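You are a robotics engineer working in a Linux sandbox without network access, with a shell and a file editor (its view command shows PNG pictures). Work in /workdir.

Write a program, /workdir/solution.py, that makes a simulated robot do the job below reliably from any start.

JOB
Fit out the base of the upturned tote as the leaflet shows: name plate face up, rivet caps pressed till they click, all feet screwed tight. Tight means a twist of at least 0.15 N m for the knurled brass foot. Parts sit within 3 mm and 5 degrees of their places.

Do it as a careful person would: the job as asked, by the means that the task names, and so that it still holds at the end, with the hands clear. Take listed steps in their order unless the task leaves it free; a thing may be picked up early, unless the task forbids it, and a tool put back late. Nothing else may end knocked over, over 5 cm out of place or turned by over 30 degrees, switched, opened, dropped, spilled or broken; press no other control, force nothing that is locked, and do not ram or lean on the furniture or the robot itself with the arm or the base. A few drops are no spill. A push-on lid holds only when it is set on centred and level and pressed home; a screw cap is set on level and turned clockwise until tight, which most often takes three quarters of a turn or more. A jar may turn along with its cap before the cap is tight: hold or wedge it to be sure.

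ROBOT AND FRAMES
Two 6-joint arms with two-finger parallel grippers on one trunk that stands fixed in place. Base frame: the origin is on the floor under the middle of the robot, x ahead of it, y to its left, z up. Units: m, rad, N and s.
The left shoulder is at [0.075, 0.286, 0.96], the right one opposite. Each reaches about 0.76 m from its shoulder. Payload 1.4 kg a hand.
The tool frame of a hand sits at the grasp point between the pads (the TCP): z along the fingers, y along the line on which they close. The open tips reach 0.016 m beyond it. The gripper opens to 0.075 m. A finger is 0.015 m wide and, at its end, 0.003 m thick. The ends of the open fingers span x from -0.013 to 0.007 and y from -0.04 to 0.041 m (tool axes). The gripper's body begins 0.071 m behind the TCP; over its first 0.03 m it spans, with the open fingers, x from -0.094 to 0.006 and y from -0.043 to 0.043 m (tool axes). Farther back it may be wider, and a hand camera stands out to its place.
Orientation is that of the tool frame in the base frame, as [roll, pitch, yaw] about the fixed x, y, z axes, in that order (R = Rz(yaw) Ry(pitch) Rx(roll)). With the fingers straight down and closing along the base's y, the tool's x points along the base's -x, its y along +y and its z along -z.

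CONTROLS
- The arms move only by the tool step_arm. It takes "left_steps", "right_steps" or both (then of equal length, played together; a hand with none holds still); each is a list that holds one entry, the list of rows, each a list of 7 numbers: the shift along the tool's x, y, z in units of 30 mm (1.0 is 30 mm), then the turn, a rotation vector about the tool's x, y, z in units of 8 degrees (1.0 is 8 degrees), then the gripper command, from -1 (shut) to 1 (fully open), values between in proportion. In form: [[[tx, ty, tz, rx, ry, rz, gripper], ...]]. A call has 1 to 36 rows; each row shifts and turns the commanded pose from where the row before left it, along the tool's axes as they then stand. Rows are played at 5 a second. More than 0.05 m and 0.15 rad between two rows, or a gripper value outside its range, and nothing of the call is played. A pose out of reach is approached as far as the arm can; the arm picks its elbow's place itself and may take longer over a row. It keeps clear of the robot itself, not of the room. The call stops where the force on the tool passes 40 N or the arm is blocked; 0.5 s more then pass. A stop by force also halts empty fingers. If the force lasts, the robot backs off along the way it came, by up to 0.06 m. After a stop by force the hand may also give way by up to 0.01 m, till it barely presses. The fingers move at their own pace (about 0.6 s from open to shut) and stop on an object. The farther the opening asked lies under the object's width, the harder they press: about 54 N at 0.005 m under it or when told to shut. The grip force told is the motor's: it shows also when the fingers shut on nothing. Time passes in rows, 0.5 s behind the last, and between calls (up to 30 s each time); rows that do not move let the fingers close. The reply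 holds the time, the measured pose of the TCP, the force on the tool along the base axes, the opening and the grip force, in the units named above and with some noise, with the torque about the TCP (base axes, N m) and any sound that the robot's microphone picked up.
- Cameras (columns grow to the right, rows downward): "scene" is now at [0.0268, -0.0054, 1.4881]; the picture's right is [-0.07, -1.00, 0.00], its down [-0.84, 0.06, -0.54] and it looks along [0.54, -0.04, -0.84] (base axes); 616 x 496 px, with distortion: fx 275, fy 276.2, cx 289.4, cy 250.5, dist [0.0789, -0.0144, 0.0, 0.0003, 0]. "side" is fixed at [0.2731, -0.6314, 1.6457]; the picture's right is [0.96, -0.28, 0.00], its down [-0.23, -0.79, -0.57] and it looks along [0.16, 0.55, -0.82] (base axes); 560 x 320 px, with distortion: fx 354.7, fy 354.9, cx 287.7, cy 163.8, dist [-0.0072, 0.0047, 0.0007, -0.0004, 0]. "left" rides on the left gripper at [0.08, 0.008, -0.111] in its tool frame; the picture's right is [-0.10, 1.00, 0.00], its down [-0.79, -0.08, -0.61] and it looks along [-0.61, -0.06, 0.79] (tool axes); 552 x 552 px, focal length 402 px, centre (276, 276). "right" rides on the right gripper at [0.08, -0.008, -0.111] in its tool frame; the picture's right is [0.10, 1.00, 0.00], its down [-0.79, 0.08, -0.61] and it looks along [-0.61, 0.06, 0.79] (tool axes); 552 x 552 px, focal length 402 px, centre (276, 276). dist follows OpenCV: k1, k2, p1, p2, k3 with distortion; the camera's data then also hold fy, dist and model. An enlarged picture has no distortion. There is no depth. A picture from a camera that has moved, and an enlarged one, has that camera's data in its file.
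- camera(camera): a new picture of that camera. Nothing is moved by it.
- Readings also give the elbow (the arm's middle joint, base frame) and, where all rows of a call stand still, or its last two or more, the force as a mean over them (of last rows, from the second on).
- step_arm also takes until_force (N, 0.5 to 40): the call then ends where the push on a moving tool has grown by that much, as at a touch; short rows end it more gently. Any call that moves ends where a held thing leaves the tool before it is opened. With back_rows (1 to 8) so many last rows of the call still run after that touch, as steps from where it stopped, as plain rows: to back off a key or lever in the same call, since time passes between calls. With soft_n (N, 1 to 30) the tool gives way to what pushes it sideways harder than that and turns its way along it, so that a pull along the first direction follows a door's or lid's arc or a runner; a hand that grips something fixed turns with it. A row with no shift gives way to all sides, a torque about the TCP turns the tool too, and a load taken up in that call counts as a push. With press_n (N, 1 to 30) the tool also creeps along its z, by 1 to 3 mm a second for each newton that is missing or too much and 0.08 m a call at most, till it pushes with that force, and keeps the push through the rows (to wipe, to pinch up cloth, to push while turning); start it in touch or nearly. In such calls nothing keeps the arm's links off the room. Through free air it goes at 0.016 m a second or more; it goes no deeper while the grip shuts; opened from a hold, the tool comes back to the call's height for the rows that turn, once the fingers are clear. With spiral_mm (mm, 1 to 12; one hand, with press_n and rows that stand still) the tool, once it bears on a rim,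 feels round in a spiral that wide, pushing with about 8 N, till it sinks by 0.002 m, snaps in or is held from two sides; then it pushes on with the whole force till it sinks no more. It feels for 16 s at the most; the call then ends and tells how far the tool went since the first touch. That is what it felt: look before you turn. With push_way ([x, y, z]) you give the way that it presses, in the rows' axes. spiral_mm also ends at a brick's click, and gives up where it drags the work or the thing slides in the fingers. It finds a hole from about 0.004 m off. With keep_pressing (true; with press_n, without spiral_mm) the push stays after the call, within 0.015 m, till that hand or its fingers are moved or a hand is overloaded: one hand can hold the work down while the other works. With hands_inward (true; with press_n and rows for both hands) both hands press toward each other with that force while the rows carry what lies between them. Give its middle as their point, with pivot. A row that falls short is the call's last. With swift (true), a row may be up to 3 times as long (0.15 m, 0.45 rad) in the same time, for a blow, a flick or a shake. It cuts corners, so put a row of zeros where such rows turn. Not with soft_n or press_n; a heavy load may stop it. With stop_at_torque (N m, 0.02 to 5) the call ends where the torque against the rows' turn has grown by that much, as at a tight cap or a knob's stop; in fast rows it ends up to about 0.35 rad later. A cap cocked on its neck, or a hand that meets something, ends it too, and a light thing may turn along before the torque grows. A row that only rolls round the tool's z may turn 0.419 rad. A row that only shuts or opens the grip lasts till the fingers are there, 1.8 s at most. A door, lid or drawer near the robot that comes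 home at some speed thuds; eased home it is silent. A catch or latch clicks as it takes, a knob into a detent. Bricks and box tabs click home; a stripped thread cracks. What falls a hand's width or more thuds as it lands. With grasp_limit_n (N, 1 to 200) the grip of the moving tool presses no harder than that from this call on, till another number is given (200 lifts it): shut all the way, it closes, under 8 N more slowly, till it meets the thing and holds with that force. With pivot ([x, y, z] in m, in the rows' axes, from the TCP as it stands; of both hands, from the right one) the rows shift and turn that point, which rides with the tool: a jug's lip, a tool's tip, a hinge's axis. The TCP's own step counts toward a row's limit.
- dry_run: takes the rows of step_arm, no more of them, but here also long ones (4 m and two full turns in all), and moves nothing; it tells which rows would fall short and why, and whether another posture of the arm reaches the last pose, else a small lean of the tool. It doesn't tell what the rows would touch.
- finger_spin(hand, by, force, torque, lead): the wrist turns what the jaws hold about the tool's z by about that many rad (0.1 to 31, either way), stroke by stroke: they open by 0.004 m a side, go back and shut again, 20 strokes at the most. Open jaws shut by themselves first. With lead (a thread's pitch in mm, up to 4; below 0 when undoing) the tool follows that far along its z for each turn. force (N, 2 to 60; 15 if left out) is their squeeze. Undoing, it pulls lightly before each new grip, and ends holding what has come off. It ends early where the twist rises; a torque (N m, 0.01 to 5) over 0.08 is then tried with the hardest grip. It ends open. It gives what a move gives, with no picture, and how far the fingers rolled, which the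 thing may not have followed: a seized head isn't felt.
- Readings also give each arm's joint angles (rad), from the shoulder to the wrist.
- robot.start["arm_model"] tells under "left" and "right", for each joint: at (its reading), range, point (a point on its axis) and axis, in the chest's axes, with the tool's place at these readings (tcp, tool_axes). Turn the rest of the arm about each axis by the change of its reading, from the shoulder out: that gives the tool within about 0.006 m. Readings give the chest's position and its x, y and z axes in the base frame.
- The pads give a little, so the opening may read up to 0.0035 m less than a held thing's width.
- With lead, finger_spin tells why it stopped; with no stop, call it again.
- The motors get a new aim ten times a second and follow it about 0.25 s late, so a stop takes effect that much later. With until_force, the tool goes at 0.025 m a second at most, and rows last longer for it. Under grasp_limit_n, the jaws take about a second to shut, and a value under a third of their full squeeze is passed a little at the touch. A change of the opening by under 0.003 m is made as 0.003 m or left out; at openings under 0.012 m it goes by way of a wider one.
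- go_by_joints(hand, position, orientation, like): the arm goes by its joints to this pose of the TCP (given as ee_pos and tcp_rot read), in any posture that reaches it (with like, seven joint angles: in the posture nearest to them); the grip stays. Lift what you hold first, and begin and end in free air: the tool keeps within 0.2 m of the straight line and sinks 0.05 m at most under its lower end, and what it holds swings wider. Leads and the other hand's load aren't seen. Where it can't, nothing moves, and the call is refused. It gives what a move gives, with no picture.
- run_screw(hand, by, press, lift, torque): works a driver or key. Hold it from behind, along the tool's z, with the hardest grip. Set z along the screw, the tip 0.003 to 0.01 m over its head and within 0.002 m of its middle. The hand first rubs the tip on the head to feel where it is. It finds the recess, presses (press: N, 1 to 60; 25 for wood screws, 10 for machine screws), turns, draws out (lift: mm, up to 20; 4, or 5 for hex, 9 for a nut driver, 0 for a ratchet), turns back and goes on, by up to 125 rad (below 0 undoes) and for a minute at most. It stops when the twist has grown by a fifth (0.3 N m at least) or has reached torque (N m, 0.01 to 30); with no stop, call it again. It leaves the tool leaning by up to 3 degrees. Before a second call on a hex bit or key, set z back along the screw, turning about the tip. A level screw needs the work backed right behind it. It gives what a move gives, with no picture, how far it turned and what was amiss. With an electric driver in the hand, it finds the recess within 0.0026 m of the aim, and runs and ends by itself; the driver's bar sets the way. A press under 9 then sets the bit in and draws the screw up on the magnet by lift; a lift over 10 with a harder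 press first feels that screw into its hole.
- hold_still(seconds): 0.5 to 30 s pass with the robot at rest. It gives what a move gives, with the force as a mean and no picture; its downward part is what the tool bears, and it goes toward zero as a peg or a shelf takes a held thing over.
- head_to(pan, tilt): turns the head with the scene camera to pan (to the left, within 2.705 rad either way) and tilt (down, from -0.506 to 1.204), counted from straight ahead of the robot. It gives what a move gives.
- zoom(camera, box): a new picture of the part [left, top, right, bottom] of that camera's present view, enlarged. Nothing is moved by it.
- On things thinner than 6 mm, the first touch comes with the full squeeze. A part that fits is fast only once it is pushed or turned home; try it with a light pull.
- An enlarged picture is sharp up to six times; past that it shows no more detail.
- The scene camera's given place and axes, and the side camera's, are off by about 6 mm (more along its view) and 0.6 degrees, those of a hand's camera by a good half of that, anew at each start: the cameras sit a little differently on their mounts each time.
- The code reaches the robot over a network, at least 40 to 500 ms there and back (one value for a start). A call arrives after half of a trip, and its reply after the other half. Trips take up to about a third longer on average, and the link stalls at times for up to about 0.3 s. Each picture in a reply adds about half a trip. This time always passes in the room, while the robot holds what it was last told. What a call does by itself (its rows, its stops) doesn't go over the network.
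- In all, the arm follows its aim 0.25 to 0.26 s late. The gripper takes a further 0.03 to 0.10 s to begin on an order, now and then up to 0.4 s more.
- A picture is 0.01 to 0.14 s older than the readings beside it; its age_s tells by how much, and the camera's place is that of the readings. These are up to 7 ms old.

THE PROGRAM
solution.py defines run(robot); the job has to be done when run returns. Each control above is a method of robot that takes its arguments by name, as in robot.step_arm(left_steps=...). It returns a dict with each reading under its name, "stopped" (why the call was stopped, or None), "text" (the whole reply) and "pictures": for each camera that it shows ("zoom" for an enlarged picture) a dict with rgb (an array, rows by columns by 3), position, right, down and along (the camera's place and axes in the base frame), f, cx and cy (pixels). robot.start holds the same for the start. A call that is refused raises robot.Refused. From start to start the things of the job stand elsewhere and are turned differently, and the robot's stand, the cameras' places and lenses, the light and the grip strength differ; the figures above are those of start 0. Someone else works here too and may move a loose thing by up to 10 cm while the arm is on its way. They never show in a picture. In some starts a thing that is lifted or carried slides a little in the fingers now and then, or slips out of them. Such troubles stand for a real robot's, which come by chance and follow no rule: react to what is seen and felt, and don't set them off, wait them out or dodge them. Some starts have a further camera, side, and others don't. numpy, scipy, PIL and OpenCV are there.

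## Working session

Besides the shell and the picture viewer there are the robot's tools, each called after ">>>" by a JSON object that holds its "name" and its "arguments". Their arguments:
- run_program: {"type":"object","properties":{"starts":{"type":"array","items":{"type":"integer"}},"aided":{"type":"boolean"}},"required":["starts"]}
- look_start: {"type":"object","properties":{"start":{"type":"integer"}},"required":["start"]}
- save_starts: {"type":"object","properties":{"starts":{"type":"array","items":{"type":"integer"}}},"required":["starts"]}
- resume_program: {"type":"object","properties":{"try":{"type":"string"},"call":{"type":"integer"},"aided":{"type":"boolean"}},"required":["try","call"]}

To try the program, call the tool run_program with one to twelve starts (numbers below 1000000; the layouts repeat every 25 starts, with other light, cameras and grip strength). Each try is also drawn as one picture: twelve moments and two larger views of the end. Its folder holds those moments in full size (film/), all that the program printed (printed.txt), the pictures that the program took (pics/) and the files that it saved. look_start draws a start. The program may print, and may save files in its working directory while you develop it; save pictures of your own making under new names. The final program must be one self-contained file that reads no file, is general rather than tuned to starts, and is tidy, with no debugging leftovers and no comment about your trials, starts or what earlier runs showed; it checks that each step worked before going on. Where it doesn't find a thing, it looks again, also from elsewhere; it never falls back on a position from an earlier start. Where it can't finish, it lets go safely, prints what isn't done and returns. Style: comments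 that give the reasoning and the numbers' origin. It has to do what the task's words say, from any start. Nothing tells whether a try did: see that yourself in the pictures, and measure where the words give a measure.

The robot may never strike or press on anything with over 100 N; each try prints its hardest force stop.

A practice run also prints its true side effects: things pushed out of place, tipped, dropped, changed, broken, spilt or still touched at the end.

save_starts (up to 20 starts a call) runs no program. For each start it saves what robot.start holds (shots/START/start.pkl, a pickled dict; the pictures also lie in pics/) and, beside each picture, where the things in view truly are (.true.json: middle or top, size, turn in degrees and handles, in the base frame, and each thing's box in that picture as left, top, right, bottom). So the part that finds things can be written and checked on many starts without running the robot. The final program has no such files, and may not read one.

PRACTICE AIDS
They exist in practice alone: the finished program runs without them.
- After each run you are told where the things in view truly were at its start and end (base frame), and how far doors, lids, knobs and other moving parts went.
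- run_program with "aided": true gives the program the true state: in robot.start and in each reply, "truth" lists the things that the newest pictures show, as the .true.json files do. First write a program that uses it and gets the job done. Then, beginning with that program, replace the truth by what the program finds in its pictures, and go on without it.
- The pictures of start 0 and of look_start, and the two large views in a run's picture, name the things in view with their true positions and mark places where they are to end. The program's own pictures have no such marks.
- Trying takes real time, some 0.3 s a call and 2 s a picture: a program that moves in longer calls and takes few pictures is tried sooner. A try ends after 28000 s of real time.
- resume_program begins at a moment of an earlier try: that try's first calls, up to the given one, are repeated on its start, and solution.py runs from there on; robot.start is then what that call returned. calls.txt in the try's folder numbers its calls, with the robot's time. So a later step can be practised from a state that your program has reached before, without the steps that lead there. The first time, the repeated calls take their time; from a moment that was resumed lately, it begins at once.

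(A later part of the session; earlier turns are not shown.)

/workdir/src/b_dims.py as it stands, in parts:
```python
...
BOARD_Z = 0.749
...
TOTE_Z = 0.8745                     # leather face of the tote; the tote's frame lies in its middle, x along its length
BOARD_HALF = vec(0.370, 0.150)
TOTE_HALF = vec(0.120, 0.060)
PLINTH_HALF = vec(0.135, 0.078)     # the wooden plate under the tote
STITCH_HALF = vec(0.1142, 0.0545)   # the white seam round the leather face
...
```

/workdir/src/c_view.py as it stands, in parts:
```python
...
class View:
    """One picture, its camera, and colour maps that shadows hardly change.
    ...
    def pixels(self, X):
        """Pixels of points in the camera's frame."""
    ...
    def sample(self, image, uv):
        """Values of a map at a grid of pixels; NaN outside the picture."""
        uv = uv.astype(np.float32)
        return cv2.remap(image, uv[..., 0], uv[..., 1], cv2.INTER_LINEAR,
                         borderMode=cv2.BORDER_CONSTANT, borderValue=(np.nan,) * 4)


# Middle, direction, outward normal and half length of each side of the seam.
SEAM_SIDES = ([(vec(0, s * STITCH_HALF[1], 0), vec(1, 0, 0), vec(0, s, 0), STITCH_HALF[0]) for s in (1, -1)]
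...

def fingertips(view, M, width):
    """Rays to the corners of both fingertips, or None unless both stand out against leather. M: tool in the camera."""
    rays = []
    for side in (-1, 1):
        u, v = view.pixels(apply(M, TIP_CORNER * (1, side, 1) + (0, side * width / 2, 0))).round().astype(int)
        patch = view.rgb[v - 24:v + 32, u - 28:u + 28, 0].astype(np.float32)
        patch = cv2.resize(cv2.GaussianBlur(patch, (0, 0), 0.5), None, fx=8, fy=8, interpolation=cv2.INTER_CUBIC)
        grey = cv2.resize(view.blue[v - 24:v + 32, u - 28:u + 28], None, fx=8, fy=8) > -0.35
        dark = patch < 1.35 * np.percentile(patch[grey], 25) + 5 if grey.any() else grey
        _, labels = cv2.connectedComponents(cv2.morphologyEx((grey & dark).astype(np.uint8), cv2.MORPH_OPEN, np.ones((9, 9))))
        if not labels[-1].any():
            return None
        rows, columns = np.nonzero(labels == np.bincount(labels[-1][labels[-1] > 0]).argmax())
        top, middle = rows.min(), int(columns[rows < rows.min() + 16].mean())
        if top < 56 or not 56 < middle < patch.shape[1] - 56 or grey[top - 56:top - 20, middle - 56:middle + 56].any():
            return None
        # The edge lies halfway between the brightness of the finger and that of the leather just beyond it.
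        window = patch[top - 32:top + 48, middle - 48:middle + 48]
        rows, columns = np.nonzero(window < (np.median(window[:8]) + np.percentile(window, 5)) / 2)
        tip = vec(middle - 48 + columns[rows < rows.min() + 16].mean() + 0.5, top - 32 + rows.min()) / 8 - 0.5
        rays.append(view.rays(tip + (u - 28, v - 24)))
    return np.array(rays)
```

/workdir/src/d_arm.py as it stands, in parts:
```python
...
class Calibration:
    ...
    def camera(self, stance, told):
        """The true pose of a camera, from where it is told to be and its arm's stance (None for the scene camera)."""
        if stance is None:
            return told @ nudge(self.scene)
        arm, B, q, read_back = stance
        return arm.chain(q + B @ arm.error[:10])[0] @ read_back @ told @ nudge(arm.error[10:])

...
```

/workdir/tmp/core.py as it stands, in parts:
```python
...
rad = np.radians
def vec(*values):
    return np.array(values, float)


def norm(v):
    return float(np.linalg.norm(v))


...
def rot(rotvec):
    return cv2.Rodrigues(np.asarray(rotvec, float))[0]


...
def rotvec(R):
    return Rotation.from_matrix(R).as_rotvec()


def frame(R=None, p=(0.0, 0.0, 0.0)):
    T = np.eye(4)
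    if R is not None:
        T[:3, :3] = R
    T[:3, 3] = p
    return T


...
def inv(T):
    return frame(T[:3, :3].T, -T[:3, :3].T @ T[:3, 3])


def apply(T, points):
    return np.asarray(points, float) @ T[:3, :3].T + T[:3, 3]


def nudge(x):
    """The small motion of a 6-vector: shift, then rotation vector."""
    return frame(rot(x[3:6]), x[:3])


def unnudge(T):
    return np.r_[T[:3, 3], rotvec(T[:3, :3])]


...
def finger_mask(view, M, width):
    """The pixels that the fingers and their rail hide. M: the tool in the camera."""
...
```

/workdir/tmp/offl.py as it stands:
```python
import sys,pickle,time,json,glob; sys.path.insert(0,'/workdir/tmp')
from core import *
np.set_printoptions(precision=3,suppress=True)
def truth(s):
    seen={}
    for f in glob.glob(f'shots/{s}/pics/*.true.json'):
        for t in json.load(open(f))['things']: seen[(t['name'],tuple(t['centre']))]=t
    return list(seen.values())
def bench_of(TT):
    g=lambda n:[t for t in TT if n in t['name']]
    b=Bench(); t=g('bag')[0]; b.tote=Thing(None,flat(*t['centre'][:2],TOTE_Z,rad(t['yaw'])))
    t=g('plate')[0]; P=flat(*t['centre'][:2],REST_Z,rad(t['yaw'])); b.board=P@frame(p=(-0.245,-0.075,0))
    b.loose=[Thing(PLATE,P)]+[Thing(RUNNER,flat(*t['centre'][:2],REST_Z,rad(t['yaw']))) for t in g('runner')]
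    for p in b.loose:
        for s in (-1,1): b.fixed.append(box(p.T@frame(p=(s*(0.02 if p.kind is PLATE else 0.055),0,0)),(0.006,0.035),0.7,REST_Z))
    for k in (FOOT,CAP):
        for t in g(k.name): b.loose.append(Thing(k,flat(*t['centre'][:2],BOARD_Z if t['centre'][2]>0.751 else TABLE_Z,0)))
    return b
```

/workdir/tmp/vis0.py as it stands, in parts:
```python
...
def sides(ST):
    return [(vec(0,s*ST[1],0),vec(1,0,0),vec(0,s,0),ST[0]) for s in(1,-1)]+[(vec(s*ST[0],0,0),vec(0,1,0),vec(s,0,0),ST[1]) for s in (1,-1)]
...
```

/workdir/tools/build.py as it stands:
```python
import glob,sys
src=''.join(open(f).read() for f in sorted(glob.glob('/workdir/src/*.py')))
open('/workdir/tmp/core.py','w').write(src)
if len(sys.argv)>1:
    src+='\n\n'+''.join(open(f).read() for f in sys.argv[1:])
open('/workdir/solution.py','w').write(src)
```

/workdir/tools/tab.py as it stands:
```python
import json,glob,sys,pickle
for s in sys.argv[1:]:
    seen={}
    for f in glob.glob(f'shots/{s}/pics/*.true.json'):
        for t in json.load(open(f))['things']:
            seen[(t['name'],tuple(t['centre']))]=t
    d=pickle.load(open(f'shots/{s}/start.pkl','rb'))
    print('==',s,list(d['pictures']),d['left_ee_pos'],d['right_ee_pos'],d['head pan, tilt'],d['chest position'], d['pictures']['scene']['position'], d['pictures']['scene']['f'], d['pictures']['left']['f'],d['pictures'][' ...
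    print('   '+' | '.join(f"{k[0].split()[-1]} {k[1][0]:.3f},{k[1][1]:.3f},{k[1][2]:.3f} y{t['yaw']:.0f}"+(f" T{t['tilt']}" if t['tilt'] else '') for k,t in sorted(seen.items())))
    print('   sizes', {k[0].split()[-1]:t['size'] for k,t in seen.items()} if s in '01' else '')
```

View /workdir/tmp/a.png

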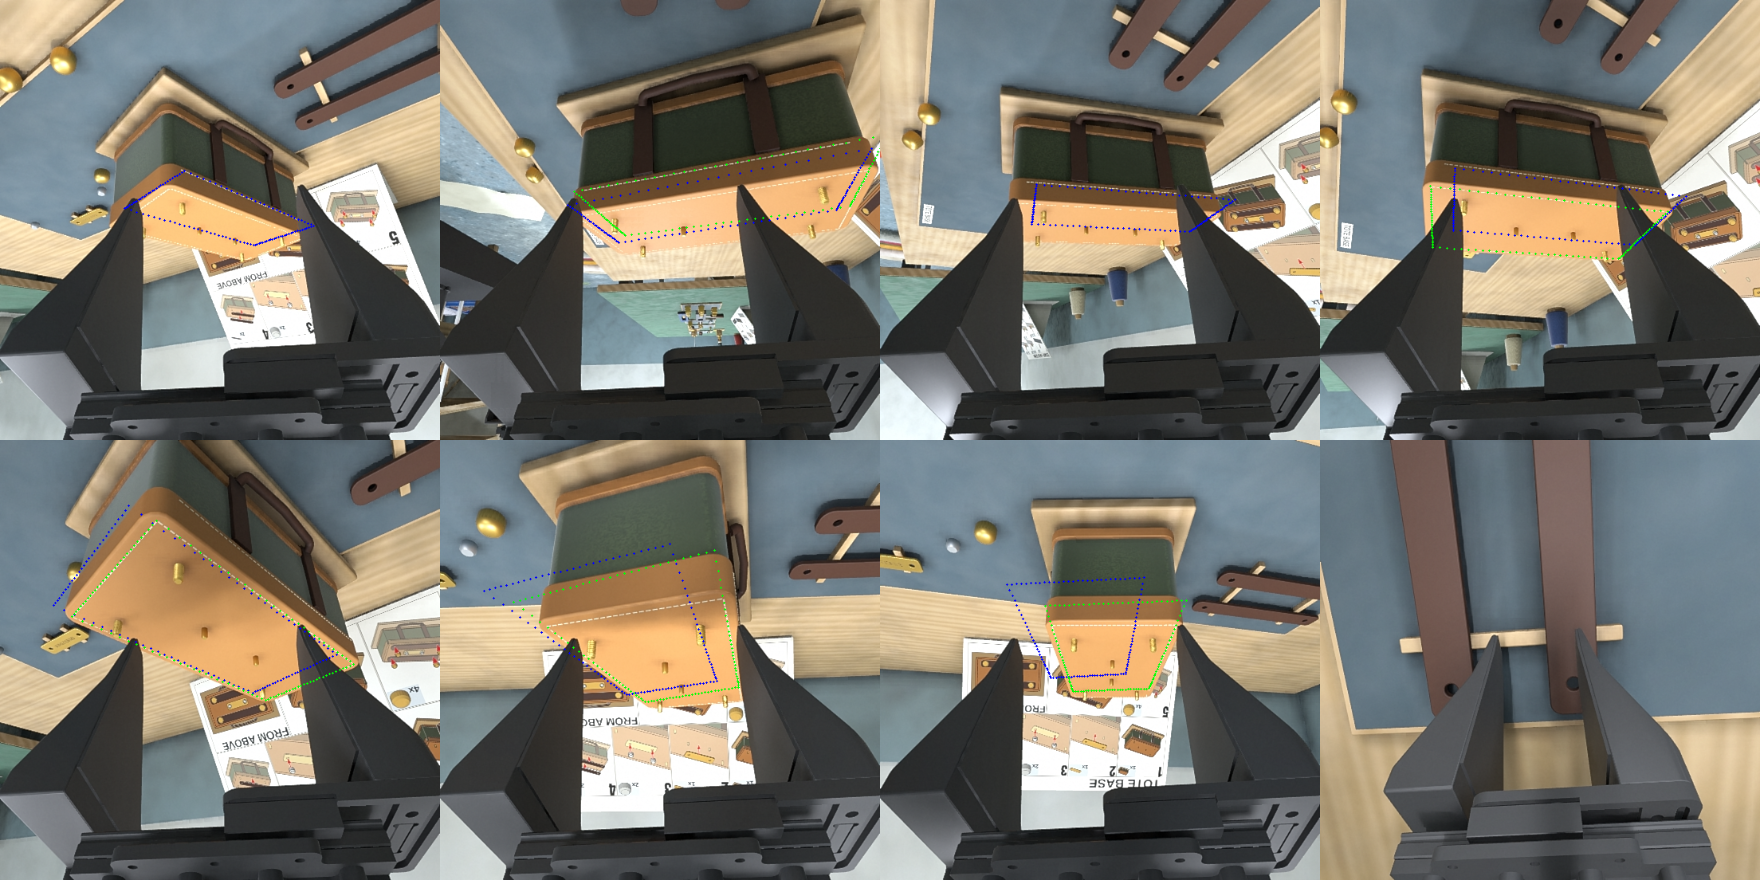

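```bash
cd /workdir && python3 - <<'EOF'
p='src/c_view.py'; s=open(p).read()
a=s.index('# Middle, direction, outward normal'); b=s.index('def fingertips(')
s=s[:a]+'''class Rectangle:
    """A level rectangle of known size and height whose sides can be followed in a picture."""

    def __init__(self, half, z, pitch, response):
        self.z, self.pitch, self.response = z, pitch, response
        # Middle, direction, outward normal and half length of each side.
        self.sides = ([(vec(0, s * half[1], 0), vec(1, 0, 0), vec(0, s, 0), half[0]) for s in (1, -1)]
                      + [(vec(s * half[0], 0, 0), vec(0, 1, 0), vec(s, 0, 0), half[1]) for s in (1, -1)])

    def marks(self, view, C, reach, slant):
        """Points on the sides as rows (side, x/z, y/z). C is the rectangle's supposed pose in the camera. The strip
        round each side is laid flat and searched for the best straight line within reach (m) and slant (rad)."""
        marks = []
        step = self.pitch * (0.2 if reach < 0.006 else 0.5)
        for side, (middle, along, out, half) in enumerate(self.sides):
            t = np.arange(-half + 0.004, half - 0.004, self.pitch)
            width = reach + half * slant + 6 * self.pitch
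            d = np.arange(-width, width, step)
            X = apply(C, middle + t[:, None, None] * along + d[None, :, None] * out)
            uv = np.where(X[..., 2:] > 0.03, view.pixels(X), -9)
            shown = view.sample(1 - view.hidden.astype(np.float32), uv) > 0.99
            maps = [cv2.blur(np.nan_to_num(view.sample(image, uv)), (1, 5)) for image in (view.blue, view.yellow, view.light)]
            margin = round(4 * self.pitch / step)
            shown = cv2.erode(shown.astype(np.uint8), np.ones((5, 2 * margin + 1)), borderValue=0) > 0
            response = np.where(shown, self.response(*maps, lambda image, by: np.roll(image, -round(by / step), 1)), 0)
            best = (1.2, None, None)    # about ten rows of a clear line
            for s in np.arange(-slant, slant + 1e-9, step / half):
                shear = np.float32([[1, s * self.pitch / step, s * t[0] / step], [0, 1, 0]])
                score = cv2.warpAffine(np.minimum(response, 0.25).astype(np.float32), shear, response.shape[::-1],
                                       flags=cv2.INTER_LINEAR | cv2.WARP_INVERSE_MAP).sum(0) * (np.abs(d) <= reach)
                if score.max() > best[0]:
                    best = (score.max(), s, d[score.argmax()])
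            if best[1] is None:
                continue
            near = np.abs(d[None] - best[2] - best[1] * t[:, None]) < 2 * self.pitch
            weight = response ** 2 * near * (shown | ~near).all(1, keepdims=True)
            for i in range(0, len(t), 6):
                w = weight[i:i + 6]
                if (w.max(1) > 0.04 ** 2).sum() >= 4:
                    X = apply(C, middle + (along * (w.sum(1) @ t[i:i + 6]) + out * (w.sum(0) @ d)) / w.sum())
                    marks.append((side, X[0] / X[2], X[1] / X[2]))
        return np.array(marks).reshape(-1, 3)

    def errors(self, marks, C, f):
        """Pixel distances of the marks from the sides, if the rectangle lies at C."""
        lines = np.array([np.cross(apply(C, middle), C[:3, :3] @ along) for middle, along, _, _ in self.sides])
        lines = (lines / np.linalg.norm(lines[:, :2], axis=1)[:, None])[marks[:, 0].astype(int)]
        return ((lines[:, :2] * marks[:, 1:]).sum(1) + lines[:, 2]) * f

    def fit(self, view, C, reach=0.008):
        """The pose in the camera, the information matrix of that pose and the number of sides seen; or None."""
        doubt = np.r_[[reach / 2] * 3, [reach * 2] * 3]
        x = np.zeros(6)
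        for window in [reach] * (reach > 0.012) + [min(reach, 0.008), 0.002]:
            marks = self.marks(view, nudge(x) @ C, window, window / self.sides[0][3] * 0.8)
            if len(marks) < 8:
                return None
            x = least_squares(lambda x: np.r_[self.errors(marks, nudge(x) @ C, view.f) / 0.2, x / doubt], x,
                              x_scale=doubt, loss="soft_l1", f_scale=2, max_nfev=30).x
        C = nudge(x) @ C
        marks = marks[np.abs(self.errors(marks, C, view.f)) < 0.6]
        seen = np.bincount(marks[:, 0].astype(int), minlength=4) >= 4
        marks = marks[seen[marks[:, 0].astype(int)]]
        if not seen.any():
            return None
        errors = self.errors(marks, C, view.f)
        J = np.array([self.errors(marks, nudge(d * 1e-6) @ C, view.f) - errors for d in np.eye(6)]).T / 1e-6
        return C, J.T @ J / 0.2 ** 2, int(seen.sum())


def seam_response(blue, yellow, light, beyond):
    """A pale ridge with the same leather on both flanks."""
    flanks = np.array([beyond(blue, by) for by in (0.0024, -0.0024, 0.0036, -0.0036)])
    leather = (flanks.max(0) < -0.35) & (np.ptp(flanks, axis=0) < 0.17) & (np.abs(yellow) < 0.13)
    return np.maximum(blue - flanks.max(0) - 0.03, 0) * leather


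def mat_response(blue, yellow, light, beyond):
    """A step from the blue mat to wood, which is lighter than the runners and less yellow than brass."""
    inner, outer = ([beyond(image, by) for image in (blue, yellow, light)] for by in (-0.005, 0.005))
    mat_to_wood = (inner[0] > -0.1) & (inner[0] - outer[0] > 0.3) & (outer[2] > inner[2] - 0.1) & (outer[1] - inner[1] < 0.09)
    return np.maximum(beyond(blue, -0.001) - beyond(blue, 0.001) - 0.03, 0) * mat_to_wood


SEAM = Rectangle(STITCH_HALF, TOTE_Z, 0.001, seam_response)
MAT = Rectangle(MAT_HALF, BOARD_Z, 0.002, mat_response)


def aim_at_mat(view, C):
    """The turn of the camera, within 8 degrees, that best lays the mat's sides (at C) on steps from blue to wood."""
    edge = [(middle + t * along, out) for middle, along, out, half in MAT.sides for t in np.arange(-half, half, 0.01)]
    inner, outer = (apply(C, [p + k * 0.012 * out for p, out in edge]) for k in (-1, 1))
    blue = cv2.GaussianBlur(np.clip(view.blue, -0.3, 0.1), (0, 0), view.f / 150) + np.where(view.hidden, np.nan, 0).astype(np.float32)
    turns = rad(np.array(list(itertools.product(np.arange(-8, 8.1, 0.7), np.arange(-8, 8.1, 0.7), np.arange(-7, 7.1, 1.4)))))
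    R = Rotation.from_rotvec(turns).as_matrix().transpose(0, 2, 1)
    score = np.nansum(view.sample(blue, view.pixels(inner @ R)) - view.sample(blue, view.pixels(outer @ R)), 1)
    return frame(rot(turns[np.argmax(score - 60 * (turns ** 2).sum(1))]))


'''+s[b:]
open(p,'w').write(s)
p='src/b_dims.py'; s=open(p).read()
s=s.replace("TOTE_HALF =","MAT_HALF = vec(0.367, 0.147)        # the blue mat on the board\nTOTE_HALF =",1)
open(p,'w').write(s)
EOF
python3 tools/build.py; cat > tmp/chk5.py <<'EOF'
import sys; sys.path.insert(0,'/workdir/tmp')
from offl import *
d=pickle.load(open(f'runs/{sys.argv[1]}/state.pkl','rb'))
L=pickle.load(open(f'/workdir/runs/{sys.argv[1]}/log.pkl','rb'))
ims=[]
for l in [l for l in L if l['cam'] in sys.argv[2:]][:8]:
    v=View(l['pic']); v.T=v.told; C=inv(v.T)@d['board']
    if l['M'] is not None: v.hidden=finger_mask(v,l['M'],l['width'])
    img=np.ascontiguousarray(v.rgb[...,::-1]); t0=time.time()
    A=aim_at_mat(v,C); t1=time.time(); r=MAT.fit(v,A@C,0.02); t2=time.time()
    r2=r and SEAM.fit(v,r[0]@inv(d['board'])@d['tote'][0],0.012)
    print(l['n'],np.degrees(rotvec(A[:3,:3])),r and (r[2],unnudge(r[0]@inv(A@C))*1000),r2 and (r2[2],unnudge(inv(d['tote'][0])@d['board']@inv(r[0])@r2[0])*1000),round(t1-t0,2),round(t2-t1,2))
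    for R,CC,col in ((MAT,C,(255,0,0)),(MAT,r and r[0],(0,255,0)),(SEAM,r2 and r2[0],(0,0,255))):
      if CC is not None:
        for mid,al,out,half in R.sides:
          for p in v.pixels(apply(CC,mid+np.linspace(-half,half,40)[:,None]*al)): cv2.circle(img,tuple(np.clip(p,-1e3,1e3).astype(int)),1,col,-1)
    ims.append(cv2.resize(img,(440,440)))
ims+=[ims[0]*0]*(8-len(ims))
cv2.imwrite('tmp/a.png',np.vstack([np.hstack(ims[:4]),np.hstack(ims[4:])]))
EOF
python3 tmp/chk5.py 027_start0 left
```

```text
7 [-4.5  0.4 -4.2] (3, array([-15.616,   1.656,  16.668,   4.145, -23.388,  33.809])) (1, array([ -0.207,  -4.163,   6.109, -10.216,  -5.53 ,  -4.1  ])) 0.16 0.07
10 [ 6.7 -4.5  7. ] (1, array([-0.965,  0.678, -0.247,  0.128, -1.842, -5.552])) None 0.09 0.06
13 [-1.7  1.8  2.8] (2, array([  2.961,  -5.696,   4.368, -38.35 , -20.175, -23.285])) (1, array([-0.1  ,  1.909, -3.859,  8.472, -3.406, -1.905])) 0.09 0.07
16 [-4.5  0.4  1.4] (2, array([  1.794,  -7.693,   6.388,   4.462,   2.775, -13.089])) (1, array([-0.131, -0.225,  0.255, -0.003, -2.712, -2.396])) 0.09 0.07
19 [-3.1  1.8 -2.8] (1, array([ 0.183,  0.414,  0.07 ,  5.865, -5.826, 19.627])) (1, array([ -2.718,  -2.964,  -0.708,   8.746,  -1.764, -26.001])) 0.1 0.07
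22 [-2.4  0.4 -4.2] (1, array([-0.   , -0.005, -0.001,  0.019,  0.038, -0.207])) (1, array([ 0.872, -0.329,  1.695,  4.297, -3.415, -2.871])) 0.09 0.06
25 [-1.   2.5 -4.2] (1, array([ 0.021, -0.172, -0.026,  2.301,  1.612, -8.879])) None 0.09 0.06
236 [ 3.9 -0.3 -2.8] None None 0.09 0.02
```

View /workdir/tmp/a.png

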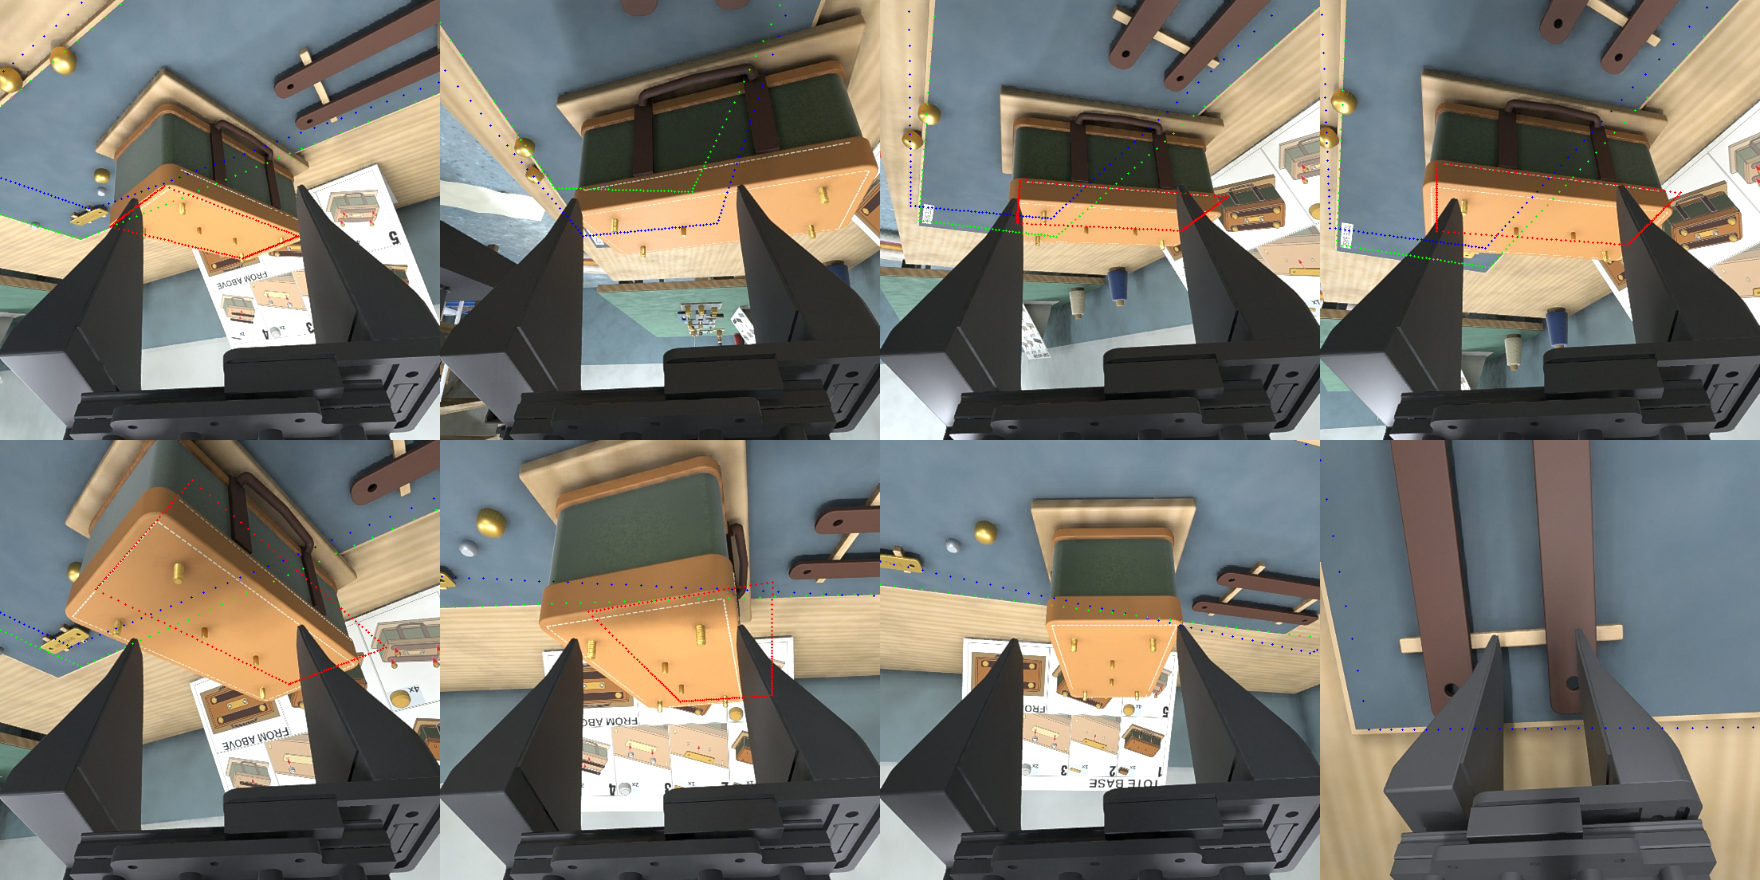

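```bash
cd /workdir && python3 tools/tab.py 0 1 2 3 4 5 6 7 8 9 10 11 | grep == | cut -c1-260; python3 - <<'EOF'
import pickle
d=pickle.load(open('shots/0/start.pkl','rb')); L=pickle.load(open('runs/027_start0/log.pkl','rb'))
for l in L[:2]: print(l['box'],l['pic']['rgb'].shape,l['pic']['f'],l['pic']['cx'],l['pic']['cy'],list(l['pic']))
l=[l for l in L if l['box'] and l['cam']!='scene'][0]; print(l['box'],l['pic']['rgb'].shape,l['pic']['f'],l['pic']['cx'])
EOF
```

```text
== 0 ['scene', 'right', 'left', 'side'] [0.2704, 0.0605, 1.0231] [0.2492, -0.479, 1.0227] [-0.075, 0.997] [-0.0002, 0.0002, 0.96] [ 0.0268 -0.0054  1.4881] 275.0 401.8 (552, 552, 3)
== 1 ['scene', 'right', 'left', 'side'] [0.254, 0.4741, 1.022] [0.2699, -0.451, 1.022] [-0.031, 1.141] [-0.0, 0.0001, 0.9599] [ 0.0165 -0.002   1.4782] 240.7 401.8 (552, 552, 3)
== 2 ['scene', 'right', 'left', 'side'] [0.3083, 0.3008, 1.0235] [0.3128, -0.2376, 1.0235] [-0.134, 1.014] [-0.0, -0.0, 0.9599] [ 0.0253 -0.0097  1.4868] 296.8 401.8 (552, 552, 3)
== 3 ['scene', 'right', 'left', 'side'] [0.2587, 0.09, 1.0232] [0.2548, -0.4727, 1.0235] [0.082, 1.009] [0.0001, -0.0001, 0.96] [0.0261 0.0059 1.4873] 234.6 401.8 (552, 552, 3)
== 4 ['scene', 'right', 'left', 'side'] [0.2772, 0.4403, 1.0216] [0.2868, -0.1714, 1.0234] [-0.328, 1.089] [-0.0001, -0.0, 0.96] [ 0.0169 -0.0215  1.4816] 236.8 401.8 (552, 552, 3)
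== 5 ['scene', 'right', 'left', 'side'] [0.3023, 0.2984, 1.0231] [0.277, -0.2794, 1.0239] [-0.168, 1.087] [0.0001, 0.0001, 0.96] [ 0.0197 -0.0111  1.4817] 296.1 401.8 (552, 552, 3)
== 6 ['scene', 'right', 'left', 'side'] [0.2667, 0.0752, 1.0241] [0.3016, -0.1425, 1.0233] [-0.209, 1.082] [0.0, 0.0, 0.96] [ 0.0196 -0.014   1.4821] 226.9 401.8 (552, 552, 3)
== 7 ['scene', 'right', 'left', 'side'] [0.2732, 0.4468, 1.0224] [0.2998, -0.147, 1.0244] [0.009, 1.201] [-0.0, -0.0, 0.9598] [1.2000e-02 6.0000e-04 1.4747e+00] 244.0 401.8 (552, 552, 3)
== 8 ['scene', 'right', 'left', 'side'] [0.3051, 0.2998, 1.0234] [0.3199, -0.2669, 1.0243] [-0.269, 1.072] [-0.0002, -0.0001, 0.9598] [ 0.0194 -0.018   1.4828] 225.5 401.8 (552, 552, 3)
== 9 ['scene', 'right', 'left', 'side'] [0.2714, 0.4489, 1.0207] [0.2994, -0.1469, 1.0236] [-0.23, 1.105] [0.0001, -0.0001, 0.96] [ 0.0177 -0.0149  1.4806] 279.3 401.8 (552, 552, 3)
== 10 ['scene', 'right', 'left', 'side'] [0.2532, 0.103, 1.0235] [0.2961, -0.1526, 1.023] [0.005, 1.131] [-0.0, 0.0001, 0.9602] [1.7500e-02 3.0000e-04 1.4789e+00] 256.6 401.8 (552, 552, 3)
== 11 ['scene', 'right', 'left', 'side'] [0.3061, 0.3009, 1.023] [0.2132, -0.5061, 1.0236] [-0.342, 0.972] [0.0, -0.0002, 0.96] [ 0.0243 -0.0251  1.4899] 255.2 401.8 (552, 552, 3)
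None (496, 616, 3) 275.0 289.4 250.5 ['position', 'right', 'down', 'along', 'f', 'cx', 'cy', 'fy', 'dist', 'model', 'age_s', 'rgb']
[np.float64(234.19814300502128), np.float64(165.2159407563452), np.float64(355.1981430050213), np.float64(262.01594075634523)] (500, 616, 3) 1405.7 282.1 436.8 ['position', 'right', 'down', 'along', 'f', 'cx', 'cy', 'age_s', 'rgb']
[np.float64(234.15752255691189), np.float64(115.44684945610902), np.float64(332.41130809461345), np.float64(213.70063499381058)] (552, 552, 3) 2263.4 236.6
```

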